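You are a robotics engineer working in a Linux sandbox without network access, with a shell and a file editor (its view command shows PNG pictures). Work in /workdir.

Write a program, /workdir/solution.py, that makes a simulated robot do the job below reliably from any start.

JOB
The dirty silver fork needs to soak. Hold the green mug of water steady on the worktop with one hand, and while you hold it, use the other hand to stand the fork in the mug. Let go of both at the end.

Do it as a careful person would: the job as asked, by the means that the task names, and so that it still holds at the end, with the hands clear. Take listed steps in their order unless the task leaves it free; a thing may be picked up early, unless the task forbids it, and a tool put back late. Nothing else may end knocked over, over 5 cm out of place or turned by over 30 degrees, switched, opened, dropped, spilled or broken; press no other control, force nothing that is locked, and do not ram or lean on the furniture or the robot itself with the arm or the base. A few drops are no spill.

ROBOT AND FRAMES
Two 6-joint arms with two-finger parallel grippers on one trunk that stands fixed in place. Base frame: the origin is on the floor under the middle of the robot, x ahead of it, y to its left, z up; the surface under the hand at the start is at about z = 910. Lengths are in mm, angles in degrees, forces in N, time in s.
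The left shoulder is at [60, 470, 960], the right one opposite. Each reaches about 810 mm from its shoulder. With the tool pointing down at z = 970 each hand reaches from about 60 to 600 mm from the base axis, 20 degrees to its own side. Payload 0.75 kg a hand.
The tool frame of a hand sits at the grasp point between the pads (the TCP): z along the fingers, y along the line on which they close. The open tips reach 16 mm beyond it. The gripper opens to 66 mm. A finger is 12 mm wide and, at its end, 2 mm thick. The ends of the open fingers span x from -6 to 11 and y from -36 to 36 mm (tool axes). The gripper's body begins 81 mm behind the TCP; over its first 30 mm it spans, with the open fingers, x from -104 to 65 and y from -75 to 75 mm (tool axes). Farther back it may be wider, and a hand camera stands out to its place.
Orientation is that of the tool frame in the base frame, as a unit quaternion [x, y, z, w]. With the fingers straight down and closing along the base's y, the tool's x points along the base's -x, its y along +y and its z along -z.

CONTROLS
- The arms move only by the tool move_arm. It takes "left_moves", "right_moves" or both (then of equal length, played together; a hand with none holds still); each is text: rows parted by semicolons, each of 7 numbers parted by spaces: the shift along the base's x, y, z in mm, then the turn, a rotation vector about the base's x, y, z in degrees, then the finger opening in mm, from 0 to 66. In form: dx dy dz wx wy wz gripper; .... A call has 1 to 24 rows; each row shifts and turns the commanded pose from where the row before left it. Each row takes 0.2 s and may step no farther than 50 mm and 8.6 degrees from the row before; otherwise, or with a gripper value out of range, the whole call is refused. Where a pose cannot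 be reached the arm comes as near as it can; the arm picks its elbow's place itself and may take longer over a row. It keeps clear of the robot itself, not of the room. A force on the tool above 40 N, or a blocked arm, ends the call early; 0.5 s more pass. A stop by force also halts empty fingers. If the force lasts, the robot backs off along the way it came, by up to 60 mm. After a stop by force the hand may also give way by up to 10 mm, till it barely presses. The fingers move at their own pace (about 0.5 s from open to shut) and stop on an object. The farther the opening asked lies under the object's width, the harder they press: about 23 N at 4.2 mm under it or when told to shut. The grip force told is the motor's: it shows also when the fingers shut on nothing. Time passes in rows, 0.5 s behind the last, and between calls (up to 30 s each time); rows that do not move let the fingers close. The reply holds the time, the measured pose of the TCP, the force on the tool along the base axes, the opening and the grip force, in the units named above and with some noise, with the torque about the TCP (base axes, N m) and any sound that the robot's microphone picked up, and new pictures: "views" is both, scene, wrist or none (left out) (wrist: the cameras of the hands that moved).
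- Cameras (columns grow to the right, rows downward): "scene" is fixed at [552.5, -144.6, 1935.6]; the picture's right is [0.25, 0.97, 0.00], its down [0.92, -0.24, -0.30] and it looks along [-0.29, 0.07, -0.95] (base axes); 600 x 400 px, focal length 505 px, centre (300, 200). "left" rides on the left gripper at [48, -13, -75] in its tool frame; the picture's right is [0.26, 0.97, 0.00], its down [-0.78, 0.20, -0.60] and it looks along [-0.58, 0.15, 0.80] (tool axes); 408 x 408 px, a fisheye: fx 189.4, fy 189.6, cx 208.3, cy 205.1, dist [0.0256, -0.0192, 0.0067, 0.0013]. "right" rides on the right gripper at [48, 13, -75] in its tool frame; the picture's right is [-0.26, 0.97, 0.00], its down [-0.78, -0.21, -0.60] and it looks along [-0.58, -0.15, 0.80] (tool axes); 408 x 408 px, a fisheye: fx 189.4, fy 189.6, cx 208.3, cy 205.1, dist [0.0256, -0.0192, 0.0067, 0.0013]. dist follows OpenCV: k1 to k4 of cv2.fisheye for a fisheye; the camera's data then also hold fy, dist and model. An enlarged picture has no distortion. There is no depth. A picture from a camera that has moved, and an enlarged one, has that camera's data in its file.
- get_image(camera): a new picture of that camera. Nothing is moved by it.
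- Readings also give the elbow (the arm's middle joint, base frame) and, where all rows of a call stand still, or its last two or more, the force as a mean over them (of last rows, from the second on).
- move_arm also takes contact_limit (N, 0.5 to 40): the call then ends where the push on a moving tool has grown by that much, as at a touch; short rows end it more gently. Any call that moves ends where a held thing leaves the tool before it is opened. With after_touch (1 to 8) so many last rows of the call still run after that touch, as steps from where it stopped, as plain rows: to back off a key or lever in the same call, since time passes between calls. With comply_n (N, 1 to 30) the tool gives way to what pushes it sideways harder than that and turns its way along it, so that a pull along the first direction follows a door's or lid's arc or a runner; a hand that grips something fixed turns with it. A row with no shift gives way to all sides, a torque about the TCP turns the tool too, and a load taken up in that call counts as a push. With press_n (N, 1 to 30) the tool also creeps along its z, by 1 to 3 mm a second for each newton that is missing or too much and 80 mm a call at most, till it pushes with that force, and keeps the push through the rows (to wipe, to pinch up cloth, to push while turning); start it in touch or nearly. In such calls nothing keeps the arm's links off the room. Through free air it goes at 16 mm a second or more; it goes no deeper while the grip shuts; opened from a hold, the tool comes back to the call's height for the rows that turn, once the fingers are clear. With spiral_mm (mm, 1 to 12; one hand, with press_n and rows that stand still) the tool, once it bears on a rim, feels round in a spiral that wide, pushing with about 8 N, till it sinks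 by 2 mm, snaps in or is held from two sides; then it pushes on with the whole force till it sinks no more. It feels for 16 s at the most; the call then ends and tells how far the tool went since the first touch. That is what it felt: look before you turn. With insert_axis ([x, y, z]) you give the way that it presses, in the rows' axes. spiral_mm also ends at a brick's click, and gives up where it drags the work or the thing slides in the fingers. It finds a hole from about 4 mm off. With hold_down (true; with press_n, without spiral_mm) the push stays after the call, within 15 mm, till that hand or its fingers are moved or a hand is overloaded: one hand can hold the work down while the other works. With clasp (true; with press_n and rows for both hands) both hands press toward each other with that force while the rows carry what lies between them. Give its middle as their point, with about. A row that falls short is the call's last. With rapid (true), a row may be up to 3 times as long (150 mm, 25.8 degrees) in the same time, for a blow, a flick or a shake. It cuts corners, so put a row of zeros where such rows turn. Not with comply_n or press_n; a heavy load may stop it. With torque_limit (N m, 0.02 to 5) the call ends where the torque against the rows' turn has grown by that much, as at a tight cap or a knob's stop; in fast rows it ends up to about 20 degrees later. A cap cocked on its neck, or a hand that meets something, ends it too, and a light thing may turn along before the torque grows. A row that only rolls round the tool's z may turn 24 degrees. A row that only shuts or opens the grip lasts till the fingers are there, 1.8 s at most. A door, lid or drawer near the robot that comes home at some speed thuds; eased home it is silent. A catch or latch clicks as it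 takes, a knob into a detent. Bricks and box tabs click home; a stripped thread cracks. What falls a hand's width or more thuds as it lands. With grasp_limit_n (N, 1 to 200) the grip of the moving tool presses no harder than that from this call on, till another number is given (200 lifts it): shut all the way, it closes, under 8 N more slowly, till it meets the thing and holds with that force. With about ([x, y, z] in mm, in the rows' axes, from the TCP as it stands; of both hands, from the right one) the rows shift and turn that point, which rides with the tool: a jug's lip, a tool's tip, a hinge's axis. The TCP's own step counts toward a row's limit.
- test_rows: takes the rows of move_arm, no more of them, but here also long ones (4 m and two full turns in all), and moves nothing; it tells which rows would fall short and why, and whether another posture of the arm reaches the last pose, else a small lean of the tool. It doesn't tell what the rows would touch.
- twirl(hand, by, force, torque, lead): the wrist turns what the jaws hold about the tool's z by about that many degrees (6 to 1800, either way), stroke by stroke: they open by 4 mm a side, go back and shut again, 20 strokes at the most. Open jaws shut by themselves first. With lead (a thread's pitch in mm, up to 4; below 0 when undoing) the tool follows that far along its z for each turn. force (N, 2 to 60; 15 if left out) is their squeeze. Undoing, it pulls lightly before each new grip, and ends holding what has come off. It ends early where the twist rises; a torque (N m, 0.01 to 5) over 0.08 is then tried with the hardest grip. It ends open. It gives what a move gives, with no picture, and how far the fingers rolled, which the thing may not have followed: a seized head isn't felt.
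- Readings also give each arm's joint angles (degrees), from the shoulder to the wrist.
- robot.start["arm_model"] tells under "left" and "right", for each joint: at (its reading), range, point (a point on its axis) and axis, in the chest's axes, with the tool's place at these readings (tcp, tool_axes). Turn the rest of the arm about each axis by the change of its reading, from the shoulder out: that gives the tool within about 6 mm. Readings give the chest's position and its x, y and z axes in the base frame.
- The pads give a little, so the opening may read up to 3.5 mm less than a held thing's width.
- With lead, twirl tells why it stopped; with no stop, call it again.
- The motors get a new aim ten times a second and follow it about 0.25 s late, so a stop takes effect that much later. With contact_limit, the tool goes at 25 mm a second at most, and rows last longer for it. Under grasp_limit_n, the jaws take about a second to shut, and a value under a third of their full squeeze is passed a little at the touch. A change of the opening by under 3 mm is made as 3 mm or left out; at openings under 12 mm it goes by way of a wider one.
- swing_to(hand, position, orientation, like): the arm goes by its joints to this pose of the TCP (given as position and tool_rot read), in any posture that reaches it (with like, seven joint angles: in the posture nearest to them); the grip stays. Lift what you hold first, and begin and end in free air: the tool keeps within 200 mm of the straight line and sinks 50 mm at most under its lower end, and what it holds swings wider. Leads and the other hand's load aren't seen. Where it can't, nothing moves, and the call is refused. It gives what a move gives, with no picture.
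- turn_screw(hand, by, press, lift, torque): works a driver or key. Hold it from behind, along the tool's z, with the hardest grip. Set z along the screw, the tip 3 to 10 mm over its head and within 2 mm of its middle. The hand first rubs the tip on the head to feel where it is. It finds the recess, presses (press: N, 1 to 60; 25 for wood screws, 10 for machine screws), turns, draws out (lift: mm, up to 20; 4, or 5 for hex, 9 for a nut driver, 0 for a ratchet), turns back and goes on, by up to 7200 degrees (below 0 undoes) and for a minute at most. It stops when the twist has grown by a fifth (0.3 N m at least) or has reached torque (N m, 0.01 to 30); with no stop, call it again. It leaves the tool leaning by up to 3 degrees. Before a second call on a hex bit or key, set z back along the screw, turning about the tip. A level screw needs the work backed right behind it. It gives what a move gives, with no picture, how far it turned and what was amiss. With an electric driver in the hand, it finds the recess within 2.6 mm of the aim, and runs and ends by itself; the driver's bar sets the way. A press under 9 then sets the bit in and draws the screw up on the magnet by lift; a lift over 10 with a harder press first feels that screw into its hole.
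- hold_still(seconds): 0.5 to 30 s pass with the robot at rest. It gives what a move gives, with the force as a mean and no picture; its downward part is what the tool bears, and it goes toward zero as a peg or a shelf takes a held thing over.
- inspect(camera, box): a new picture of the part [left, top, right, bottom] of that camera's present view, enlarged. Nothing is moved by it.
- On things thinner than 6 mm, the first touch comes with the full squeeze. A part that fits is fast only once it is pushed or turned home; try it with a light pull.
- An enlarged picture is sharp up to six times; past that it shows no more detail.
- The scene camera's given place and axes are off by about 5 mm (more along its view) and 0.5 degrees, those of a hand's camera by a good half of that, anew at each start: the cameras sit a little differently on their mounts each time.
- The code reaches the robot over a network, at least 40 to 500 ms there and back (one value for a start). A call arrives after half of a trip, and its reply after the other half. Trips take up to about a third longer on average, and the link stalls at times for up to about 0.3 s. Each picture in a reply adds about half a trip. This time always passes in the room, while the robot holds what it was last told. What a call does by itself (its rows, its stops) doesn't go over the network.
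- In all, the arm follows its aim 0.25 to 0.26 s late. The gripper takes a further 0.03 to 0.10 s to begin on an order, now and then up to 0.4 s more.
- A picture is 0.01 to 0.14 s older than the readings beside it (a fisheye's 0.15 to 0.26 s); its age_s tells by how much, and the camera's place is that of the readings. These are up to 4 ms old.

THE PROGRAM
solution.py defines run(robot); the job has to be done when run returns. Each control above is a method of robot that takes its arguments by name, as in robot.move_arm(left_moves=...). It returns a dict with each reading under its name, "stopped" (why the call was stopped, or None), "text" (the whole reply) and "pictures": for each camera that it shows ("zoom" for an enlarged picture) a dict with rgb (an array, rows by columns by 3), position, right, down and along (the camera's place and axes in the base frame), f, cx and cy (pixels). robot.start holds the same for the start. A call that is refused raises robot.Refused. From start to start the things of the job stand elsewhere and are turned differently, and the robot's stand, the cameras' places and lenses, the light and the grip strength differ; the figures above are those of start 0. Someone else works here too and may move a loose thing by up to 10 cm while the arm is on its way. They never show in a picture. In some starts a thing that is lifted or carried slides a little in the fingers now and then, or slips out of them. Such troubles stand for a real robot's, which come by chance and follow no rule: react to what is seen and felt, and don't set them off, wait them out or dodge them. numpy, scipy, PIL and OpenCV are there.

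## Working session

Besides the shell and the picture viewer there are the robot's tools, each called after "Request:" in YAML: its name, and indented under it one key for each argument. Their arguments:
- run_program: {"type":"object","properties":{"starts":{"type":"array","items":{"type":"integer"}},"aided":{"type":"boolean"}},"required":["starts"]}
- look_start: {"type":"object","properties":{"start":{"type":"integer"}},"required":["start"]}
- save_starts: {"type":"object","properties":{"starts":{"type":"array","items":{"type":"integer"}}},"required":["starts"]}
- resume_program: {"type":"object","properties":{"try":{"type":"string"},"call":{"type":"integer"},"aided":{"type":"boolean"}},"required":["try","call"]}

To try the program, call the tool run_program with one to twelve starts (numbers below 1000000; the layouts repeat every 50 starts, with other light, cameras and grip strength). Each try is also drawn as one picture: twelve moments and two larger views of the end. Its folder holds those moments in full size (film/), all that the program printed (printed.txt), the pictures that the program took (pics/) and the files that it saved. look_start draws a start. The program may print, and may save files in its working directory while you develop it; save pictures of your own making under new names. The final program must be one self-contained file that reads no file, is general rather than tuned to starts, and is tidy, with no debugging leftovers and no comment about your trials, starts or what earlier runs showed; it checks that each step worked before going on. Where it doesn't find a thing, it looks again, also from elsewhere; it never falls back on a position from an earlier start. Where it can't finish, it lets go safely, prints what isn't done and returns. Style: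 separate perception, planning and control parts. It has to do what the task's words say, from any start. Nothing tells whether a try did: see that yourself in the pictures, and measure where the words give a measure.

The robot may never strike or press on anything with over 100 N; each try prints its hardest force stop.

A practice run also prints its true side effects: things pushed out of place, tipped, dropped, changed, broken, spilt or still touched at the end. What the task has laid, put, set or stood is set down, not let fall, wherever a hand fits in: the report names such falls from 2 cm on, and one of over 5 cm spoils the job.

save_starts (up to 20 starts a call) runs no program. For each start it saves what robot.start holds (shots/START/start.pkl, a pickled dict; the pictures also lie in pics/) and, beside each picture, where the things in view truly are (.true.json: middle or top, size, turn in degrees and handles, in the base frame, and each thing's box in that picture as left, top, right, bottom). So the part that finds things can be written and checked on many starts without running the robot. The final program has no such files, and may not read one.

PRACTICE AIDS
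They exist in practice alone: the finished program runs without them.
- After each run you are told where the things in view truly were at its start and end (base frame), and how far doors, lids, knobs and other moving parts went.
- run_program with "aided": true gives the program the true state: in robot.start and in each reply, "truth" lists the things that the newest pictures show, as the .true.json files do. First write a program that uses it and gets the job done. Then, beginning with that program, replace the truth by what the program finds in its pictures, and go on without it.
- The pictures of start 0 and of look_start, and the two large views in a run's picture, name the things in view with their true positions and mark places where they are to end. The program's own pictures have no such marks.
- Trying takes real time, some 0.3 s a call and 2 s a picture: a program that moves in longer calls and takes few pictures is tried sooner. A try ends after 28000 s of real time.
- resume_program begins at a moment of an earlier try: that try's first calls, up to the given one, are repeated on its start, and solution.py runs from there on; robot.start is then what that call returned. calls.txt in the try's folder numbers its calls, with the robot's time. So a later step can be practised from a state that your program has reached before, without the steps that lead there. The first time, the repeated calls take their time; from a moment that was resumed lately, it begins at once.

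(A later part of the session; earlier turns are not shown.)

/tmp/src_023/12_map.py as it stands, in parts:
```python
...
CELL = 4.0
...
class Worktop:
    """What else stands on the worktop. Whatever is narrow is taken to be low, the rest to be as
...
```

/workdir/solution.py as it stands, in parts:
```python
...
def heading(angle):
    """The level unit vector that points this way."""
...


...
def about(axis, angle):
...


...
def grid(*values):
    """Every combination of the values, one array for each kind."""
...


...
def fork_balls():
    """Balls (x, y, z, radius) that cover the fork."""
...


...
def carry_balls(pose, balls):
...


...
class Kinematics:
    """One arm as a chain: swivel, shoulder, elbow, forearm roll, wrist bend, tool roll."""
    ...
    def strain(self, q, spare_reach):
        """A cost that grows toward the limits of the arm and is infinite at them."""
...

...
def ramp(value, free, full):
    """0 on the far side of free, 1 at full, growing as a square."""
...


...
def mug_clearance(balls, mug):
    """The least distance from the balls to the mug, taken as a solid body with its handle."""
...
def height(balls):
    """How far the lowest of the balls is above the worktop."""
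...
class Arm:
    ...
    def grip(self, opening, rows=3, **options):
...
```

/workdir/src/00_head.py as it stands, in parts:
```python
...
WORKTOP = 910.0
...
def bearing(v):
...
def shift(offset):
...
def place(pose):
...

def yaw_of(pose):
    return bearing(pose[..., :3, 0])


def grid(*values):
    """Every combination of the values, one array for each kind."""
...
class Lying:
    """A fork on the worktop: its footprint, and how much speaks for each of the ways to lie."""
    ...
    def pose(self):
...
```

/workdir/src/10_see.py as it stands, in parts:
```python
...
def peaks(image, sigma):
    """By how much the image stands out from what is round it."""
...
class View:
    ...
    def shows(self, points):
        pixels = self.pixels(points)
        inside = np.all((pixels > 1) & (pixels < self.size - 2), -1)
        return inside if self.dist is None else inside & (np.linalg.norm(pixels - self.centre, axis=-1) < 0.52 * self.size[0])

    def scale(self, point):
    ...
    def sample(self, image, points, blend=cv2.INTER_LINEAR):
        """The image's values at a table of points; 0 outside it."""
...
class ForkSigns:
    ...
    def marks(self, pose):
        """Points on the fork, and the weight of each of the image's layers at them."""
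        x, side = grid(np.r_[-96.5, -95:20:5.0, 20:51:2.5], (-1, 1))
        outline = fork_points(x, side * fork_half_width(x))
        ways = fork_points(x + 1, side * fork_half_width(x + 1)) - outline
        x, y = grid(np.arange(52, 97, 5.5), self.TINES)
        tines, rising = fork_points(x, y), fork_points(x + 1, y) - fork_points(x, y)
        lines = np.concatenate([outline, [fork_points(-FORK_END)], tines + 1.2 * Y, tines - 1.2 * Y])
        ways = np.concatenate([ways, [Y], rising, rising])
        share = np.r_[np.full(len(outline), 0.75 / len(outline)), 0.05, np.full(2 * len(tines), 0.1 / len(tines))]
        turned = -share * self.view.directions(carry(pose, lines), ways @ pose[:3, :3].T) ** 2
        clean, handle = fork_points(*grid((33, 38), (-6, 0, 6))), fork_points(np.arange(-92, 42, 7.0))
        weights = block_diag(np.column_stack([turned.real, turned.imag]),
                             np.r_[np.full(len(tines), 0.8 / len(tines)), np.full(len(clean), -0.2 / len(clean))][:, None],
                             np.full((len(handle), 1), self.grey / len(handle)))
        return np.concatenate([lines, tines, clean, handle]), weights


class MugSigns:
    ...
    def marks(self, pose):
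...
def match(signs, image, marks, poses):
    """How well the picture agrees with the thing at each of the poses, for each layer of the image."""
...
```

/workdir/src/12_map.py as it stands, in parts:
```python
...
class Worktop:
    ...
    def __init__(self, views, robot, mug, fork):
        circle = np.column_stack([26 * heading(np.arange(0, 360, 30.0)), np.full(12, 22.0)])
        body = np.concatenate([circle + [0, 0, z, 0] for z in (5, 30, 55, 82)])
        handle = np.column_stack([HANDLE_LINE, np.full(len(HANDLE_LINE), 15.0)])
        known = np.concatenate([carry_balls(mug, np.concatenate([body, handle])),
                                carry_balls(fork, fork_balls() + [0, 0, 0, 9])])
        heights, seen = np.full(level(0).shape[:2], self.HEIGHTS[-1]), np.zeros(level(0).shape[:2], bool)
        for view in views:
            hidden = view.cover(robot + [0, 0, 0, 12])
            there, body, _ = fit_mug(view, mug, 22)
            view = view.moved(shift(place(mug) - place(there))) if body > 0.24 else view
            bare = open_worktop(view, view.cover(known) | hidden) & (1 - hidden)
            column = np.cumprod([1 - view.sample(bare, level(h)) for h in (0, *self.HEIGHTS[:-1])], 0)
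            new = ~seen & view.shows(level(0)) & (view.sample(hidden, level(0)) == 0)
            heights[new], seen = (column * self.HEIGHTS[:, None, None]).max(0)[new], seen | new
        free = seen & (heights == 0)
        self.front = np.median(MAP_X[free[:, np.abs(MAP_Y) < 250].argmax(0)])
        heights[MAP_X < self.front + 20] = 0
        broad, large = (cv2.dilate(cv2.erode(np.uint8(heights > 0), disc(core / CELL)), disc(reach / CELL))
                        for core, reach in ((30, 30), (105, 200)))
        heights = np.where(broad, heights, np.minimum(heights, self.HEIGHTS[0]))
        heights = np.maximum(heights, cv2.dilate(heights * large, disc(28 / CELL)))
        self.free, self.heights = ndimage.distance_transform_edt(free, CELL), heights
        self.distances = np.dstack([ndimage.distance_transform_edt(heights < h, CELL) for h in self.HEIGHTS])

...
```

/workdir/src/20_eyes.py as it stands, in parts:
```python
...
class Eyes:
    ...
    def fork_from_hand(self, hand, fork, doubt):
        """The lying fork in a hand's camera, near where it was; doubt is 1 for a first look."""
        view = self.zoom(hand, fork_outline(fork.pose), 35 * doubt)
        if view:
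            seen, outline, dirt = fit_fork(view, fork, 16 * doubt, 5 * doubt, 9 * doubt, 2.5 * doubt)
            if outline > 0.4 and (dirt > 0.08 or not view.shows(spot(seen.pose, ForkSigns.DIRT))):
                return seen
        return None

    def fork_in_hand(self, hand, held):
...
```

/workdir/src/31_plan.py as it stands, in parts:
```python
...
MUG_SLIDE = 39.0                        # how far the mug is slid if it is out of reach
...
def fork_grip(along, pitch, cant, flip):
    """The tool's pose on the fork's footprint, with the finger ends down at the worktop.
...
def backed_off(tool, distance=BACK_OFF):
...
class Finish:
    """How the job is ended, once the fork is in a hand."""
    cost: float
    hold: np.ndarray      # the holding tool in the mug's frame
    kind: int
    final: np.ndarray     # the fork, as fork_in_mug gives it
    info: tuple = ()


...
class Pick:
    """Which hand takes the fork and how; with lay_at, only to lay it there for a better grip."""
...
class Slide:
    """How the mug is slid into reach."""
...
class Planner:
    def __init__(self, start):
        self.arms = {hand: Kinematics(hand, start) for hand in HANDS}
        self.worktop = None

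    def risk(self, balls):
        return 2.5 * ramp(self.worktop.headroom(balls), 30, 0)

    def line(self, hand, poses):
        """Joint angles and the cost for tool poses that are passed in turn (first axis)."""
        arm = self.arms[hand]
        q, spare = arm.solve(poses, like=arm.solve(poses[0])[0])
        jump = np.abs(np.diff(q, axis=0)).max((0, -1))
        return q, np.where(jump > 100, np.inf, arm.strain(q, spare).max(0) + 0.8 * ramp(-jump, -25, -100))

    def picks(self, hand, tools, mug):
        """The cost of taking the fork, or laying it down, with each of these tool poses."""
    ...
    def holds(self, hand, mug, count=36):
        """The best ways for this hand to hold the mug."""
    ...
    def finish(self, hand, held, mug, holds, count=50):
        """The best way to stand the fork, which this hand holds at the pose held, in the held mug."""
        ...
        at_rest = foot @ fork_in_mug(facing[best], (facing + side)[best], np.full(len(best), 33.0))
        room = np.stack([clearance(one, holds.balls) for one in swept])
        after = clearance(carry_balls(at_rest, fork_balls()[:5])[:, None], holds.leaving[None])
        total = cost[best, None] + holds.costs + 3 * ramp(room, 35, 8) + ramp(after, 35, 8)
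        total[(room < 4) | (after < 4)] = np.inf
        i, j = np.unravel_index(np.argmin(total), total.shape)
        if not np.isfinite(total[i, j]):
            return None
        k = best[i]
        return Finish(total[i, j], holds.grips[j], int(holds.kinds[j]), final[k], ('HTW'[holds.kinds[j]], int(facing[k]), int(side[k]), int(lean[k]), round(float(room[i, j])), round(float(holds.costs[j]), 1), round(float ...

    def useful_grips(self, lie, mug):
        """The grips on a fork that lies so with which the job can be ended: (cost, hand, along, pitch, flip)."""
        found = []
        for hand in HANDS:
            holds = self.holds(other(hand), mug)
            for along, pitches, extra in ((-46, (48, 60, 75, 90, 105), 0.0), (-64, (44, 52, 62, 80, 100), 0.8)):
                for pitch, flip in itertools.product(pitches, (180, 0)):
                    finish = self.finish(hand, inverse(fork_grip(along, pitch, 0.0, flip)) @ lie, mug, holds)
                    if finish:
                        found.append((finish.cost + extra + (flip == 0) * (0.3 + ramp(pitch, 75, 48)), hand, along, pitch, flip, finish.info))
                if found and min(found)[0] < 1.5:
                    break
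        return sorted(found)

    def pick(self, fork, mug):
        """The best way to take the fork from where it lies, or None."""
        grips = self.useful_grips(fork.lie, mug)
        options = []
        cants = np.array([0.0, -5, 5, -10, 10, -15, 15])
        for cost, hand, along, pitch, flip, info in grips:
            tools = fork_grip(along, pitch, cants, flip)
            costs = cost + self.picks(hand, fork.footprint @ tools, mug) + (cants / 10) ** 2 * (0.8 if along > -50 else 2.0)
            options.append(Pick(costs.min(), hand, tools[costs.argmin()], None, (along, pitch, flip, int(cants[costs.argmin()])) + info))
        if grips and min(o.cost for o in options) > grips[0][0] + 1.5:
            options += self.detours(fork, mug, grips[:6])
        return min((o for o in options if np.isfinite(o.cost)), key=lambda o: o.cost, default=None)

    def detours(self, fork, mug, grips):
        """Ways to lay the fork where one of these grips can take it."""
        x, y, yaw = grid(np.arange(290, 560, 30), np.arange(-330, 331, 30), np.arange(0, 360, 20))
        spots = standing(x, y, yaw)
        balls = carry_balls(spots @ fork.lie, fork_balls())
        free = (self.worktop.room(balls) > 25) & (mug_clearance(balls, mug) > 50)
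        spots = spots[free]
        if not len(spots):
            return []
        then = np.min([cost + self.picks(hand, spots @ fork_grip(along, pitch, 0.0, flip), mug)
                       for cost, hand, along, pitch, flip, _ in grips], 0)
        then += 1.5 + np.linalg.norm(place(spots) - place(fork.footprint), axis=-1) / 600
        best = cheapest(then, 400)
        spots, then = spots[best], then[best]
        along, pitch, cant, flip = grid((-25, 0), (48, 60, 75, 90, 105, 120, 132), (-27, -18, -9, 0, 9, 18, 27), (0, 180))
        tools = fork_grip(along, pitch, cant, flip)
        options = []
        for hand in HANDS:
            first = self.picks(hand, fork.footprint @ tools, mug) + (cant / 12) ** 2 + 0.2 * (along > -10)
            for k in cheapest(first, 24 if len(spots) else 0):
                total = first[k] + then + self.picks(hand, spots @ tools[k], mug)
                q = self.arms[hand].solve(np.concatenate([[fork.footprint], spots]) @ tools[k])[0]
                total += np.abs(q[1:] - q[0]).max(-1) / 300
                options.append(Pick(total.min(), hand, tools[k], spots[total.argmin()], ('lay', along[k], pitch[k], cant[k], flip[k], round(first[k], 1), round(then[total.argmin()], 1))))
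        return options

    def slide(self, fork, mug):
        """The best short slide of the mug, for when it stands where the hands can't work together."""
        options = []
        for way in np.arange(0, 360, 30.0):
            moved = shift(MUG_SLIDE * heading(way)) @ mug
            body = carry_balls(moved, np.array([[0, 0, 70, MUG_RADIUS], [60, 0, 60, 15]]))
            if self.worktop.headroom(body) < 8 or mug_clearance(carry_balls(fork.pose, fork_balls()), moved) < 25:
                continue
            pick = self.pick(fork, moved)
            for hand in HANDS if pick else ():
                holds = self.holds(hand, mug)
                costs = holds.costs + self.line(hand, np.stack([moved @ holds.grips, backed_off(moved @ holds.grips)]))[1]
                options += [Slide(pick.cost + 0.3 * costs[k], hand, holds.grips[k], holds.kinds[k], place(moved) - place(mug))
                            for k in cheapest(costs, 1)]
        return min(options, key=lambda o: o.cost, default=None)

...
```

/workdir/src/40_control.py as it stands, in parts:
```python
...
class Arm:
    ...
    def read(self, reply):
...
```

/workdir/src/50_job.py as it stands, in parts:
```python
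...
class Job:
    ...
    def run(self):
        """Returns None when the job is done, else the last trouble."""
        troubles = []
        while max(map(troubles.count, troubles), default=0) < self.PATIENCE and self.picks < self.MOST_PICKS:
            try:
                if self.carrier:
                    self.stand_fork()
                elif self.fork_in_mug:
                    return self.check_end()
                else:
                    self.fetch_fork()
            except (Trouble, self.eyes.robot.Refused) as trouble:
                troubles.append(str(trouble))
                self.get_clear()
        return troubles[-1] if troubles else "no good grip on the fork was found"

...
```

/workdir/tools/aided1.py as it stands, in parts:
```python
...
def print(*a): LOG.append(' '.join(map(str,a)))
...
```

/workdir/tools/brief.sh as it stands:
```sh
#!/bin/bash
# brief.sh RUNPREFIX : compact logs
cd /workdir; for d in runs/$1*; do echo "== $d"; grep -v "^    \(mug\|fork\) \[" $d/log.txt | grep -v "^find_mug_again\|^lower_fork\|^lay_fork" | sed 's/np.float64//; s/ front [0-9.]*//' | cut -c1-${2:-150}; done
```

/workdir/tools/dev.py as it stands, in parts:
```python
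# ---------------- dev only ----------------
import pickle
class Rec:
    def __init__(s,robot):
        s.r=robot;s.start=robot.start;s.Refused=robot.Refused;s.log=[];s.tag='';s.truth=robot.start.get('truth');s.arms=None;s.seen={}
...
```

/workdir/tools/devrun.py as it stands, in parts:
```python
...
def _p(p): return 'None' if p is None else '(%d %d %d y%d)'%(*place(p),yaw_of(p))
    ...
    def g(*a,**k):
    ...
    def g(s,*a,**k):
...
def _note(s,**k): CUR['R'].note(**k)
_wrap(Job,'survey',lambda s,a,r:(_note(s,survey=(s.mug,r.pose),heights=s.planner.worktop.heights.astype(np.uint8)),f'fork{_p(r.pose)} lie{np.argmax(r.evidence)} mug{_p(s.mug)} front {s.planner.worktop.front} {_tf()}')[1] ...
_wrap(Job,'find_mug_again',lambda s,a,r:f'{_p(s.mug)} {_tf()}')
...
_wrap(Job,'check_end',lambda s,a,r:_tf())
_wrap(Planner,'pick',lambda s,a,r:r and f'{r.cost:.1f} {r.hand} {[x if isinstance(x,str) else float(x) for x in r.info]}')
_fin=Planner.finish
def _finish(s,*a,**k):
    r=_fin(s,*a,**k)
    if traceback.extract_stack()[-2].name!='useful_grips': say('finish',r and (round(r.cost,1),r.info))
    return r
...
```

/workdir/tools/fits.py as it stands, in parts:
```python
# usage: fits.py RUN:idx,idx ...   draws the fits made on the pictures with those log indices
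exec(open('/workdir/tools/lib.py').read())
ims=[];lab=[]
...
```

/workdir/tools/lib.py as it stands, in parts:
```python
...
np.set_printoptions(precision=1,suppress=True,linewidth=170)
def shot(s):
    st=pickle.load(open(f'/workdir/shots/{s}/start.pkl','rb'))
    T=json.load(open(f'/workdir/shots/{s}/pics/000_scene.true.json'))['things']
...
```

```bash
cd /workdir; cut -c1-170 runs/025_start29/log.txt; tools/brief.sh 026 190; python /tmp/q.py 25
```

```text
    mug [7] [16, 39, 0, 0, 0, -97] 0.66 1.21  
    fork [9] [-16, 3, 10, -20, 97, 0] 0.6 0.44 3.0  
    mug [4] [0, 0, 0, 0, 0, 0] 0.37 1.29  
    mug [5] [11, -2, 0, 0, 0, 0] 0.44 0.29  
    mug [6] [-28, -55, 0, 0, 0, 4] 0.16 0.22  
survey fork(281 148 919 y101) lie3 mug(475 86 910 y-97) front 232.0 | F 296 152 919 y101 t99 z900 M 478 87 y-97
pick 0.1 left [-46.0, 75.0, 180.0, 0.0, 'H', 105.0, 0.0, 16.0, 39.0, 0.0, 0.1]
    fork [16] [4, 8, -22, 3, -2, 0] 0.56 0.46 3.0  
    fork [19] [1, -5, 3, 0, 0, 1] 0.54 0.26 3.0  
!! stop left 22 stopped in row 4 (left hand): the force on the tool passed its limit at 40 N (the readings q [-61.  29.  76.  10.  91.  22.]
!! take_fork the left arm was stopped | F 296 152 919 y101 t99 z900 M 478 87 y-97
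    mug [30] [16, 39, 0, 0, 0, -97] 0.66 1.24  
    fork [32] [-16, 3, 10, -20, 97, 0] 0.61 0.43 3.0  
    mug [27] [0, 0, 0, 0, 0, 0] 0.37 1.3  
    mug [28] [11, -2, 0, 0, 0, 0] 0.43 0.27  
    mug [29] [-31, -61, 0, 0, 0, 5] 0.17 0.18  
survey fork(281 148 919 y101) lie3 mug(475 86 910 y-97) front 232.0 | F 296 152 919 y101 t99 z900 M 478 87 y-97
pick 0.1 left [-46.0, 75.0, 180.0, 0.0, 'H', 60.0, 180.0, 16.0, 41.0, 0.0, 0.1]
    fork [39] [4, 7, -22, 4, -3, 0] 0.54 0.46 3.0  
    fork [42] [-1, -1, 0, -1, -1, 0] 0.57 0.26 3.0  
!! stop left 45 stopped in row 4 (left hand): the force on the tool passed its limit at 43 N (the readings q [-61.  27.  78.  10.  88.  22.]
!! take_fork the left arm was stopped | F 296 152 919 y101 t99 z900 M 478 87 y-97
    mug [52] [16, 39, 0, 0, 0, -97] 0.66 1.22  
    fork [54] [-4, 2, 10, -23, 97, -3] 0.6 0.43 3.0  
    mug [49] [1, 1, 0, 0, 0, 0] 0.37 1.33  
    mug [50] [12, -2, 0, 0, 0, 0] 0.43 0.24  
    mug [51] [-31, -61, 0, 0, 0, 6] 0.17 0.15  
survey fork(281 148 919 y101) lie3 mug(475 86 910 y-97) front 232.0 | F 296 152 919 y101 t99 z900 M 478 87 y-97
pick 0.1 left [-46.0, 75.0, 180.0, 0.0, 'H', 60.0, 180.0, 16.0, 41.0, 0.0, 0.1]
    fork [61] [4, 9, -23, 4, -3, 0] 0.56 0.46 3.0  
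    fork [66] [1, -6, 3, 1, 0, 1] 0.54 0.28 3.0  
!! stop left 68 stopped in row 4 (left hand): the force on the tool passed its limit at 40 N (the readings q [-61.  29.  76.  10.  91.  22.]
!! take_fork the left arm was stopped | F 296 152 919 y101 t99 z900 M 478 87 y-97
    mug [76] [16, 39, 0, 0, 0, -97] 0.66 1.23  
    fork [78] [-16, 3, 10, -20, 97, 0] 0.61 0.44 3.0  
    mug [73] [0, 0, 0, 0, 0, 0] 0.37 1.29  
    mug [74] [11, -2, 0, 0, 0, 0] 0.44 0.25  
    mug [75] [-28, -55, 0, 0, 0, 5] 0.16 0.14  
survey fork(281 148 919 y101) lie3 mug(475 86 910 y-97) front 232.0 | F 296 152 919 y101 t99 z900 M 478 87 y-97
pick 0.1 left [-46.0, 75.0, 180.0, 0.0, 'H', 60.0, 180.0, 16.0, 41.0, 0.0, 0.1]
    fork [85] [4, 9, -25, 4, -3, 0] 0.55 0.47 3.0  
    fork [92] [0, -3, 0, 0, 0, 1] 0.54 0.26 3.0  
!! stop left 94 stopped in row 3 (left hand): the force on the tool passed its limit at 41 N (the readings q [-61.  29.  77.  10.  90.  22.]
!! take_fork the left arm was stopped | F 296 152 919 y101 t99 z900 M 478 87 y-97
    mug [102] [16, 39, 0, 0, 0, -97] 0.66 1.21  
    fork [104] [-4, 2, 10, -23, 97, -3] 0.6 0.44 3.0  
    mug [99] [0, 0, 0, 0, 0, 0] 0.37 1.29  
    mug [100] [12, -2, 0, 0, 0, 0] 0.43 0.24  
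    mug [101] [-28, -56, 0, 0, 0, 5] 0.16 0.2  
survey fork(281 148 919 y101) lie3 mug(475 86 910 y-97) front 232.0 | F 296 152 919 y101 t99 z900 M 478 87 y-97
pick 0.1 left [-46.0, 75.0, 180.0, 0.0, 'H', 105.0, 0.0, 16.0, 39.0, 0.0, 0.1]
    fork [111] [3, 9, -26, 1, -2, 1] 0.54 0.47 3.0  
    fork [118] [0, -1, 2, 0, 0, 0] 0.55 0.25 3.0  
!! stop left 120 stopped in row 3 (left hand): the force on the tool passed its limit at 45 N (the readings q [-60.  27.  79.   8.  88.  23.]
!! take_fork the left arm was stopped | F 296 152 919 y101 t99 z900 M 478 87 y-97
    mug [128] [16, 39, 0, 0, 0, -97] 0.66 1.24  
    fork [130] [-4, 2, 10, -23, 97, -3] 0.6 0.43 3.0  
    mug [125] [0, 0, 0, 0, 0, 0] 0.37 1.29  
    mug [126] [12, -2, 0, 0, 0, 0] 0.44 0.26  
    mug [127] [-29, -57, 0, 0, 0, 5] 0.17 0.23  
survey fork(281 148 919 y101) lie3 mug(475 86 910 y-97) front 232.0 | F 296 152 919 y101 t99 z900 M 478 87 y-97
pick 0.1 left [-46.0, 75.0, 180.0, 0.0, 'H', 60.0, 180.0, 16.0, 41.0, 0.0, 0.1]
    fork [137] [4, 7, -22, 4, -2, 0] 0.56 0.46 3.0  
    fork [140] [0, -7, 0, 0, 0, 1] 0.61 0.22 3.0  
!! stop left 142 stopped in row 6 (left hand): the force on the tool passed its limit at 40 N (the readings q [-61.  29.  76.  10.  91.  22.]
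!! take_fork the left arm was stopped | F 296 152 919 y101 t99 z900 M 478 87 y-97
calls 147 real 203 clock 278.9
== runs/026_start29
survey fork(526 -153 910 y80) lie0 mug(475 86 910 y-97) | F 529 -152 921 y81 t0 z910 M 478 87 y-97
pick 3.6 right ['lay', -25.0, 60.0, -9.0, 0.0, 1.2, 2.2]
    touch True moved [ 2.  1. -0.  0. -1. -0.] above limit 33 w 34.6
    held_fork [26] [-1, 1, -5, -1, 4, 1] 0.5 0.03  
take_fork w 7.4 | F 533 -150 961 y81 t2 z947 M 478 87 y-97
    touch True moved [  0.   2. -29.   2.  -1.   0.] above limit 17 w 7.4
survey fork(289 146 910 y97) lie0 mug(475 86 910 y-97) | F 292 149 921 y97 t0 z910 M 478 87 y-97
pick 0.1 left [-46.0, 75.0, 180.0, 0.0, 'H', 165.0, 180.0, 16.0, 50.0, 0.0, 0.0]
    touch True moved [-0.  0. -1.  0. -0.  0.] above limit 27 w 33.8
    held_fork [65] [-1, 1, -1, 0, 1, 1] 0.66 0.42  
take_fork w 9.0 | F 293 149 958 y98 t1 z946 M 478 87 y-97
finish ((0.1), ('H', 165, 180, 16, 49, 0.0, 0.0))
    held_fork [72] [-2, 0, 0, 0, -1, 0] 0.62 0.46  
    raised_fork [76, 80, 83] [-3, 5, -5, 0, 0, 0] [0.34, 0.49, 0.29] [0.16, 0.1, 0.24] tips [ 469.   94. 1033.] | F 497 86 1130 y162 t79 z1032 M 478 87 y-97
approach_mug err [-3.  5. -5.]
hold_mug w 13.9 | F 497 87 1130 y161 t79 z1032 M 477 87 y-98
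    touch False moved [ -0.  -0. -48.   0.   0.  -0.] above limit -15 w 9.0
    touch True moved [ -2.   3. -21.  -2.  -2.  -0.] above limit 30 w 9.0
    standing_fork [114] [] [0.52] [0.06]  | F 503 79 998 y166 t60 z908 M 477 87 y-98
check_end | F 503 79 998 y166 t60 z908 M 477 87 y-98
calls 117 real 200 clock 164.3
== runs/026_start31
survey fork(508 -167 910 y63) lie0 mug(510 109 910 y102) | F 503 -164 921 y64 t0 z910 M 503 110 y102
pick 0.4 right [-46.0, 75.0, 180.0, 0.0, 'H', 225.0, 0.0, 16.0, 33.0, 0.3, 0.1]
    touch True moved [ 0. -1. -7. -0. -0.  0.] above limit 22 w 34.3
    held_fork [27] [-1, 2, 2, 1, -2, -1] 0.57 0.41  
take_fork w 8.8 | F 500 -166 957 y63 t0 z946 M 503 110 y102
finish ((0.4), ('H', 225, 0, 16, 33, 0.3, 0.1))
    held_fork [36] [1, 0, 0, -1, 0, 0] 0.59 0.37  
    raised_fork [40, 44, 48] [0, -1, -2, -1, 1, -2] [0.55, 0.28, 0.15] [0.37, 0.01, 0.15] tips [ 506.  108. 1040.] | F 482 93 1139 y43 t111 z1044 M 503 110 y102
    raised_fork [40, 44, 48, 55, 59, 63] [1, -3, -1, -4, 1, -1] [0.38, 0.37, 0.15, 0.49, 0.31, 0.16] [0.34, 0.01, 0.17, 0.0, -0.05, 0.11] tips [ 507.  105. 1040.] | F 482 92 1140 y43 t111 z1
approach_mug err [ 1. -3. -1.]
hold_mug w 14.5 | F 482 92 1141 y43 t111 z1046 M 504 110 y103
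    touch False moved [  1.  -1. -40.   0.   0.   0.] above limit -4 w 8.8
    touch True moved [  1.   0. -23.   2.  -1.  -0.] above limit 30 w 8.8
    standing_fork [98] [] [0.37] [0.6]  | F 484 92 996 y45 t132 z917 M 504 111 y103
check_end | F 484 92 996 y45 t132 z917 M 504 111 y103
calls 101 real 185 clock 154.0
== runs/026_start37
survey fork(548 -73 910 y-119) lie0 mug(498 161 910 y151) | F 551 -83 921 y-120 t0 z910 M 501 152 y151
pick 2.7 right ['lay', 0.0, 120.0, 0.0, 180.0, 0.2, 2.3]
    touch True moved [ 2.  2.  0.  1. -1. -0.] above limit 33 w 34.0
    held_fork [25] [1, 1, -7, 0, 2, 0] 0.51 0.41  
take_fork w 6.7 | F 553 -86 960 y-120 t1 z948 M 501 152 y151
    touch True moved [  0.   1. -20.   0.  -0.   0.] above limit 24 w 6.7
survey fork(379 -124 910 y-79) lie0 mug(498 161 910 y151) | F 383 -135 921 y-80 t0 z910 M 501 152 y151
pick 0.5 right [-46.0, 90.0, 180.0, 0.0, 'H', 240.0, 0.0, 16.0, 49.0, 0.0, 0.5]
    touch True moved [ 0.  0.  0.  0. -0.  0.] above limit 29 w 33.8
    held_fork [58] [0, 0, -6, 0, 2, -1] 0.72 0.25  
take_fork w 8.7 | F 382 -135 957 y-80 t0 z946 M 501 152 y151
finish ((0.5), ('H', 240, 0, 16, 52, 0.0, 0.5))
    held_fork [67] [1, 0, 0, -1, 0, 0] 0.7 0.23  
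    raised_fork [71, 74, 77] [5, -6, -1, -1, 1, 1] [0.37, 0.47, 0.43] [0.22, 0.14, 0.24] tips [ 501.  153. 1037.] | F 492 123 1133 y60 t110 z1038 M 501 152 y151
approach_mug err [ 5. -6. -1.]
hold_mug w 12.0 | F 492 123 1134 y60 t110 z1039 M 501 152 y151
    touch False moved [ -6.  -7. -40.   2.  -1.  -0.] above limit -4 w 8.7
    touch True moved [ -0.  -0. -19.   1.  -1.   0.] above limit 32 w 8.5
    standing_fork [114] [] [0.35] [0.69]  | F 483 131 996 y54 t132 z917 M 501 152 y151
check_end | F 483 131 996 y54 t132 z917 M 501 152 y151
calls 117 real 199 clock 176.7
026_start29 r w 13.9 grip [-0.  1.  2.] creep [-0.  0.  0.] 24 s  | held [-1. -0.  1.] y-1 t0 z910 end [-1. -0.  0.] y-1
026_start31 l w 14.5 grip [ 0. -0.  0.] creep [-1. -0. -0.] 28 s  | held [0. 0. 0.] y1 t0 z910 end [0. 1. 0.] y1
026_start37 l w 12.0 grip [0. 0. 0.] creep [-0.  0.  0.] 31 s  | held [0. 0. 0.] y0 t0 z910 end [0. 0. 0.] y0
```

```bash
cd /workdir; python tools/fits.py 025_start29:9,16,19,39; grep "fork \[" runs/026_start29/log.txt; python tools/trace.py 025_start29 14 26 | cut -c1-200
```

```text
    fork [8] [0, 2, 0, 0, 0, 1] 0.76 0.55 0.0  
    fork [15] [-5, -1, -19, -3, 0, 3] 0.61 0.21 0.0  
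    fork [18] [2, 8, 1, 0, 0, 1] 0.55 0.09 0.0  
    held_fork [26] [-1, 1, -5, -1, 4, 1] 0.5 0.03  
    fork [48] [-1, 6, 0, 0, 0, 1] 0.64 0.58 0.0  
    fork [55] [3, 2, -6, -2, 0, 0] 0.64 0.5 0.0  
    fork [58] [0, -2, -3, 0, -1, 0] 0.57 0.52 0.0  
    held_fork [65] [-1, 1, -1, 0, 1, 1] 0.66 0.42  
    held_fork [72] [-2, 0, 0, 0, -1, 0] 0.62 0.46  
    raised_fork [76, 80, 83] [-3, 5, -5, 0, 0, 0] [0.34, 0.49, 0.29] [0.16, 0.1, 0.24] tips [ 469.   94. 1033.] | F 497 86 1130 y162 t79 z1032 M 478 87 y-97
    standing_fork [114] [] [0.52] [0.06]  | F 503 79 998 y166 t60 z908 M 477 87 y-98
15 take_for l 21 cmd [ -20. -356. -243.   49.   29.  -59.] g 66.0 pos [297.  85. 991.] q [ 61.  30.  62.  -6. 102. -25.] F [-12.  21.  -8.] w 65.9  
18 take_for l 8 cmd [  3.  28. -64.   3.  -3.   1.] g 34.0 pos [301. 111. 926.] q [ 61.  28.  78. -10.  89. -23.] F [  7. -16.  12.] w 34.2  
21 take_for l 4 cmd [  0.  -9. -11.   1.   0.   2.] g 34.0 pos [301. 111. 925.] q [ 60.  29.  77. -10.  91. -22.] F [-14.  27.  11.] w 34.7  
22 take_for l 4 cmd [  1.  -5. -10.  -0.  -0.   1.] g 34.0 pos [301. 110. 926.] q [ 60.  29.  76. -10.  91. -22.] F [-3.  5. -2.] w 33.9 stopped in row 4 (left hand): the force on the tool passed i 
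23  l 3 cmd [0. 0. 0. 0. 0. 0.] g 34.0 pos [301. 110. 926.] q [ 60.  29.  76. -10.  91. -22.] F [-2.  5. -2.] w 33.9  
24  l 6 cmd [-2. -2. 46. -3. -1. -1.] g 34.0 pos [300. 108. 958.] q [ 61.  26.  74. -10.  94. -23.] F [ -1.   1. -10.] w 33.9  
25  l 4 cmd [  2.   4. -26.   3.   1.   0.] g 34.0 pos [301. 110. 952.] q [ 61.  26.  75. -10.  93. -23.] F [-2.  5.  2.] w 33.9  
```

View /workdir/view/v.png

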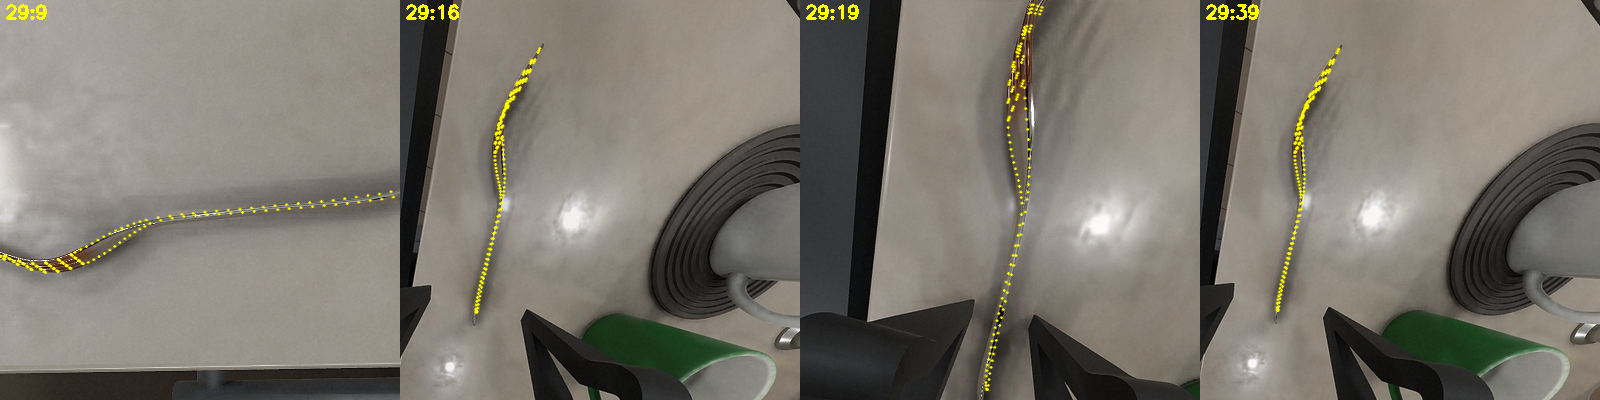

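```bash
cd /workdir; cat > /tmp/r.py <<'E'
import glob,re,ast,numpy as np
rows=[]
for f in sorted(glob.glob('/workdir/runs/0[12]*/log.txt')):
    if int(f.split('/')[3][:3])<18: continue
    L=open(f).read().split('\n')
    for i,l in enumerate(L):
        if l.startswith('    touch') and L[i-1].startswith('    fork [') and L[i-2].startswith('    fork ['):
            z=[ast.literal_eval(re.findall(r'\[[^\]]*\]',L[k])[1])[2] for k in (i-2,i-1)]
            a=int(re.search(r'above limit (-?\d+)',l).group(1))-22
            rows.append((z[0],z[0]+z[1],z[0]+z[1]+a))
r=np.array(rows);print(len(r))
print('first fit',r[:,0].mean().round(1),r[:,0].std().round(1),r[:,0].min(),r[:,0].max())
print('true',r[:,2].mean().round(1),r[:,2].std().round(1),r[:,2].min(),r[:,2].max())
for k in (0,1):
    e=r[:,2]-r[:,k];print('true-fit',k,e.mean().round(1),e.std().round(1),np.sort(e)[[0,1,2,-3,-2,-1]],np.polyfit(r[:,k],r[:,2],1).round(2))
E
python /tmp/r.py
```

```text
62
first fit -4.4 6.1 -19 13
true -0.4 3.9 -11 9
true-fit 0 4.0 5.3 [-7 -6 -5 13 14 14] [0.33 1.05]
true-fit 1 3.5 4.6 [-5 -5 -4 12 12 14] [0.39 1.13]
```

```bash
cd /workdir; cp -r src /tmp/src_026; cat > /tmp/ed.py <<'E'
def sub(f,a,b,n=1):
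    s=open(f).read();assert s.count(a)>=1,(f,a);assert n!=1 or s.count(a)==1,(f,a,s.count(a));open(f,'w').write(s.replace(a,b))
E
python - <<'E'
exec(open('/tmp/ed.py').read())
sub('src/20_eyes.py','''        """The lying fork in a hand's camera, near where it was; doubt is 1 for a first look."""
''','''        """The lying fork in a hand's camera, near where it was; doubt is 1 for a first look.

        One view tells little of distance, so the fork is put back along the line of sight
        most of the way to the worktop's height."""
''')
sub('src/20_eyes.py','''ForkSigns.DIRT))):
                return seen
''','''ForkSigns.DIRT))):
                sight, depth = place(seen.footprint) - view.eye, WORKTOP - place(seen.footprint)[2]
                return Lying(shift(0.65 * depth * sight / sight[2]) @ seen.footprint, seen.evidence)
''')
# no info fields
sub('src/31_plan.py','    info: tuple = ()\n','',2)
s=open('src/31_plan.py').read()
a=s.index("        k = best[i]\n");b=s.index("    def useful_grips")
s=s[:a]+"        return Finish(total[i, j], holds.grips[j], int(holds.kinds[j]), final[best[i]])\n\n"+s[b:]
open('src/31_plan.py','w').write(s)
sub('src/31_plan.py','''                        found.append((finish.cost + extra + (flip == 0) * (0.3 + ramp(pitch, 75, 48)), hand, along, pitch, flip, finish.info))
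''','''                        blind = (flip == 0) * (0.3 + ramp(pitch, 75, 48))
                        found.append((finish.cost + extra + blind, hand, along, pitch, flip))
''')
sub('src/31_plan.py','''        for cost, hand, along, pitch, flip, info in grips:
            tools = fork_grip(along, pitch, cants, flip)
            costs = cost + self.picks(hand, fork.footprint @ tools, mug) + (cants / 10) ** 2 * (0.8 if along > -50 else 2.0)
            options.append(Pick(costs.min(), hand, tools[costs.argmin()], None, (along, pitch, flip, int(cants[costs.argmin()])) + info))
''','''        for cost, hand, along, pitch, flip in grips:
            tools = fork_grip(along, pitch, cants, flip)
            askew = (cants / 10) ** 2 * (0.8 if along > -50 else 2.0)
            costs = cost + askew + self.picks(hand, fork.footprint @ tools, mug)
            options.append(Pick(costs.min(), hand, tools[costs.argmin()]))
''')
sub('src/31_plan.py','for cost, hand, along, pitch, flip, _ in grips], 0)','for cost, hand, along, pitch, flip in grips], 0)')
sub('src/31_plan.py',''', spots[total.argmin()], ('lay', along[k], pitch[k], cant[k], flip[k], round(first[k], 1), round(then[total.argmin()], 1))))''',''', spots[total.argmin()]))''')
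# shun
sub('src/31_plan.py','''        self.worktop = None

''','''        self.worktop = None
        self.shunned = []  # tool poses at which a step has gone wrong more than once

''')
sub('src/31_plan.py','''        return q, np.where(jump > 100, np.inf, arm.strain(q, spare).max(0) + 0.8 * ramp(-jump, -25, -100))
''','''        cost = arm.strain(q, spare).max(0) + 0.8 * ramp(-jump, -25, -100)
        for tool in self.shunned:
            cost += np.exp(-(((poses - tool) / [0.6, 0.6, 0.6, 60]) ** 2).sum((-1, -2))).max(0)
        return q, np.where(jump > 100, np.inf, cost)
''')
sub('src/50_job.py','''                troubles.append(str(trouble))
''','''                if str(trouble) in troubles:
                    self.planner.shunned += [arm.pose for arm in self.arms.values()]
                troubles.append(str(trouble))
''')
sub('src/12_map.py','self.free, self.heights = ndimage.distance_transform_edt(free, CELL), heights','self.free = ndimage.distance_transform_edt(free, CELL)')
sub('src/00_head.py','''def yaw_of(pose):
    return bearing(pose[..., :3, 0])


''','')
sub('tools/dev.py','import pickle\n','import pickle\ndef yaw_of(pose): return bearing(pose[..., :3, 0])\n')
sub('tools/lib.py','def shot(s):','def yaw_of(pose): return bearing(pose[..., :3, 0])\ndef shot(s):')
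sub('tools/devrun.py','heights=s.planner.worktop.heights.astype(np.uint8)','heights=((s.planner.worktop.distances==0)*Worktop.HEIGHTS).max(-1).astype(np.uint8)')
sub('tools/devrun.py',"{[x if isinstance(x,str) else float(x) for x in r.info]}')","{\"\" if r.lay_at is None else \"lay\"+_p(r.lay_at)} x{r.grip[0,3]:.0f} pitch {np.degrees(np.arccos(r.grip[0,2])):.0f} cant {np.degrees(np.arcsin(r.grip[1,2])):.0f} cam {np.sign(r.grip[1,1]):.0f}')")
sub('tools/devrun.py',"r and (round(r.cost,1),r.info)","r and '%.1f %s facing %d'%(r.cost,'HTW'[r.kind],bearing(r.final[:3,2]))")
E
tools/build.sh; awk 'length>120{print FILENAME": "FNR": "length}' src/*.py; python -m pyflakes solution.py 2>&1 | head; tools/build.sh tools/dev.py tools/devrun.py; python -c "import ast;ast.parse(open('solution.py').read())"
```

```text
src/10_see.py: 55: 126
src/10_see.py: 112: 122
src/10_see.py: 127: 123
src/10_see.py: 183: 121
src/12_map.py: 29: 126
src/20_eyes.py: 46: 121
src/31_plan.py: 43: 121
src/31_plan.py: 244: 122
src/31_plan.py: 267: 122
src/31_plan.py: 268: 126
python3.13: No module named pyflakes
```

Request:
resume_program:
  try: "023_start29"
  call: 64
  aided: true

```text
start 29: the program ran to its end; ended at 208 s after 55 calls; force stops 0; side effects: none; picture: runs/027_start29/film.png
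truly, at the start (base frame, mm): dirty mug middle [476.0, 69.0, 957.0], turned -97.0 degrees; dirty fork middle [529.0, -152.0, 921.0], turned 81.0 degrees; mug coffee top [478.0, 87.0, 917.0], turned -97.0 degrees; dirty mug middle [540.0, 212.0, 963.0], turned -90.0 degrees; round trivet middle [538.0, 226.0, 913.0], turned -90.0 degrees; dishwasher program dial middle [240.0, 29.0, 777.0], turned to 0.0 degrees (shut 0.0, open 240.0); dirty spoon middle [350.0, -397.0, 919.0], turned -90.0 degrees; sink stopper middle [285.0, 471.0, 918.0], turned -105.0 degrees
truly, at the end (base frame, mm): dirty mug middle [476.0, 69.0, 957.0], turned -97.0 degrees; dirty fork middle [458.0, 117.0, 1007.0], turned -59.0 degrees; mug coffee top [478.0, 87.0, 917.0], turned -97.0 degrees; sink stopper middle [285.0, 471.0, 918.0], turned -105.0 degrees; dirty spoon middle [350.0, -397.0, 919.0], turned -90.0 degrees; dirty mug middle [540.0, 212.0, 963.0], turned -90.0 degrees; round trivet middle [538.0, 226.0, 913.0], turned -90.0 degrees; tap spout middle [716.0, 649.0, 1225.0], turned to 50.0 degrees (shut -50.0, open 50.0)
truly, parts that move: dishwasher program dial turns from 0 (shut) to 240 (open) degrees: 0 at the start, 0 to 0 on the way, 0 at the end; tap spout turns from -50 (shut) to 50 (open) degrees: 50 at the start, 50 to 50 on the way, 50 at the end; disposer button slides from 0 (shut) to 6 (open) mm: -0 at the start, -0 to -0 on the way, -0 at the end
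Done: the fork stands in the mug, and both hands are clear.
```

```bash
cd /workdir; grep -v "    mug" runs/027_start29/log.txt | cut -c1-190
```

```text
    fork [9] [-16, 3, 10, -20, 97, 0] 0.6 0.44 3.0  
survey fork(281 148 919 y101) lie3 mug(475 86 910 y-97) front 232.0 | F 296 152 919 y101 t99 z900 M 478 87 y-97
pick 0.1 left  x-49 pitch 75 cant 0 cam -1
    fork [16] [3, 8, -21, 2, -3, 0] 0.56 0.45 3.0  
    fork [19] [2, -4, -7, 0, 1, 1] 0.59 0.35 3.0  
    touch True moved [ 1. -2. -4. -0. -0.  0.] above limit 27 w 33.9
    held_fork [26] [-4, -12, 4, -5, 0, -4] 0.67 0.34  
take_fork w 1.9 | F 297 158 960 y102 t89 z946 M 478 87 y-97
find_mug_again (475 86 910 y-97) | F 297 158 959 y102 t89 z947 M 478 87 y-97
finish 0.0 H facing 105
    held_fork [33] [1, -8, 0, -2, 0, -4] 0.71 0.44  
    raised_fork [38, 41, 44] [-8, 6, -6, 3, 1, 1] [0.52, 0.38, 0.45] [0.39, 0.07, 0.29] tips [ 468.   96. 1037.] | F 464 119 1133 y-76 t110 z1038 M 478 87 y-97
approach_mug err [-8.  6. -6.]
hold_mug w 13.9 | F 465 120 1134 y-76 t110 z1038 M 478 87 y-97
    touch False moved [  1.  -0. -43.  -1.  -0.   0.] above limit -7 w 1.9
    touch True moved [  0.   0. -20.   0.  -1.  -0.] above limit 30 w 1.9
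lower_fork 
find_mug_again (475 86 910 y-97) | F 458 117 1007 y-59 t119 z917 M 478 87 y-97
    standing_fork [74] [] [0.3] [0.45]  | F 458 117 1007 y-59 t119 z917 M 478 87 y-97
check_end | F 458 117 1007 y-59 t119 z917 M 478 87 y-97
calls 77 real 136 clock 207.3
```

```bash
cd /workdir; python - <<'E'
exec(open('/tmp/ed.py').read())
sub('src/10_see.py','''        inside = np.all((pixels > 1) & (pixels < self.size - 2), -1)
        return inside if self.dist is None else inside & (np.linalg.norm(pixels - self.centre, axis=-1) < 0.52 * self.size[0])
''','''        in_lens = self.dist is None or np.linalg.norm(pixels - self.centre, axis=-1) < 0.52 * self.size[0]
        return np.all((pixels > 1) & (pixels < self.size - 2), -1) & in_lens
''')
sub('src/10_see.py','''        weights = block_diag(np.column_stack([turned.real, turned.imag]),
                             np.r_[np.full(len(tines), 0.8 / len(tines)), np.full(len(clean), -0.2 / len(clean))][:, None],
''','''        dirty = np.r_[np.full(len(tines), 0.8 / len(tines)), np.full(len(clean), -0.2 / len(clean))]
        weights = block_diag(np.column_stack([turned.real, turned.imag]), dirty[:, None],
''')
E
awk 'length>120{print FILENAME": "FNR": "$0}' src/*.py
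```

```text
src/10_see.py: 112:                           peaks(self.dirt, max(sigma, 1.2 * self.scale)), peaks(self.dull, max(sigma, 2.5 * self.scale))])
src/10_see.py: 183:         layers = np.stack([match(one, image, one.marks(likeliest), poses) for one, image in zip(signs, images[fuzz])], 1)
src/12_map.py: 29:     sizes = np.bincount(view.sample(stretches.astype(np.float32), points, cv2.INTER_NEAREST).astype(int).ravel(), minlength=2)
src/20_eyes.py: 46:                     if outline > 0.38 and dirt > 0.14 and mug_clearance(carry_balls(fork.pose, fork_balls()), mug) > -20:
src/31_plan.py: 43:     return (np.concatenate([pose @ Kinematics.TOOL_AT_ZERO @ about(Z, flip) @ shift(-4 * Z) for pose, flip, _ in kinds]),
src/31_plan.py: 244:         along, pitch, cant, flip = grid((-25, 0), (48, 60, 75, 90, 105, 120, 132), (-27, -18, -9, 0, 9, 18, 27), (0, 180))
src/31_plan.py: 267:                 costs = holds.costs + self.line(hand, np.stack([moved @ holds.grips, backed_off(moved @ holds.grips)]))[1]
src/31_plan.py: 268:                 options += [Slide(pick.cost + 0.3 * costs[k], hand, holds.grips[k], holds.kinds[k], place(moved) - place(mug))
```

```bash
cd /workdir; python - <<'E'
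exec(open('/tmp/ed.py').read())
sub('src/10_see.py','''                          peaks(self.dirt, max(sigma, 1.2 * self.scale)), peaks(self.dull, max(sigma, 2.5 * self.scale))])
''','''                          peaks(self.dirt, max(sigma, 1.2 * self.scale)),
                          peaks(self.dull, max(sigma, 2.5 * self.scale))])
''')
sub('src/10_see.py','''        layers = np.stack([match(one, image, one.marks(likeliest), poses) for one, image in zip(signs, images[fuzz])], 1)
''','''        layers = np.stack([match(one, image, one.marks(likeliest), poses)
                           for one, image in zip(signs, images[fuzz])], 1)
''')
sub('src/12_map.py','''    sizes = np.bincount(view.sample(stretches.astype(np.float32), points, cv2.INTER_NEAREST).astype(int).ravel(), minlength=2)
''','''    in_reach = view.sample(stretches.astype(np.float32), points, cv2.INTER_NEAREST).astype(int)
    sizes = np.bincount(in_reach.ravel(), minlength=2)
''')
sub('src/20_eyes.py','''                    if outline > 0.38 and dirt > 0.14 and mug_clearance(carry_balls(fork.pose, fork_balls()), mug) > -20:
''','''                    beside_mug = mug_clearance(carry_balls(fork.pose, fork_balls()), mug) > -20
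                    if outline > 0.38 and dirt > 0.14 and beside_mug:
''')
sub('src/31_plan.py','''    return (np.concatenate([pose @ Kinematics.TOOL_AT_ZERO @ about(Z, flip) @ shift(-4 * Z) for pose, flip, _ in kinds]),
''','''    tool = Kinematics.TOOL_AT_ZERO @ shift(-4 * Z)
    return (np.concatenate([pose @ tool @ about(Z, flip) for pose, flip, _ in kinds]),
''')
sub('src/31_plan.py','''grid((-25, 0), (48, 60, 75, 90, 105, 120, 132), (-27, -18, -9, 0, 9, 18, 27), (0, 180))''','''grid((-25, 0), (48, 60, 75, 90, 105, 120, 132), np.arange(-27, 28, 9), (0, 180))''')
sub('src/31_plan.py','''                costs = holds.costs + self.line(hand, np.stack([moved @ holds.grips, backed_off(moved @ holds.grips)]))[1]
                options += [Slide(pick.cost + 0.3 * costs[k], hand, holds.grips[k], holds.kinds[k], place(moved) - place(mug))
''','''                ends = moved @ holds.grips
                costs = holds.costs + self.line(hand, np.stack([ends, backed_off(ends)]))[1]
                options += [Slide(pick.cost + 0.3 * costs[k], hand, holds.grips[k], holds.kinds[k], offset)
''')
sub('src/31_plan.py','''        for way in np.arange(0, 360, 30.0):
            moved = shift(MUG_SLIDE * heading(way)) @ mug
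''','''        for offset in MUG_SLIDE * heading(np.arange(0, 360, 30.0)):
            moved = shift(offset) @ mug
''')
E
awk 'length>120{print FILENAME": "FNR": "$0}' src/*.py; tools/build.sh tools/dev.py tools/devrun.py; python -c "import ast;ast.parse(open('solution.py').read())"
cat > tools/sum.py <<'E'
# sum.py RUNPREFIX : one line a try, plus troubles
import glob,re,sys,numpy as np
for f in sorted(glob.glob(f'/workdir/runs/{sys.argv[1]}*/log.txt'),key=lambda f:int(re.findall(r'start(\d+)',f)[0])):
    L=open(f).read().split('\n');g=lambda p:[l for l in L if l.lstrip().startswith(p)]
    print(f.split('/')[3],'picks',[' '.join(l.split()[1:3])+('L' if 'lay(' in l else '') for l in g('pick')],[l.split()[2] for l in g('finish') if len(l.split())>2],'hover',[len(re.findall(r'\[[^\]]*\]',l)[0].split(',')) for l in g('raised_fork')],[l[17:] for l in g('approach_mug')],'stand',[re.findall(r'\[[^\]]*\]',l)[2:4] for l in g('standing_fork')][-1:],g('calls')[0])
    for l in g('!!')+g('Trace')+g('slide_mug'):
        if 'left the tool' not in l: print('     ',l[:150])
E
```

```text
(no output)
```

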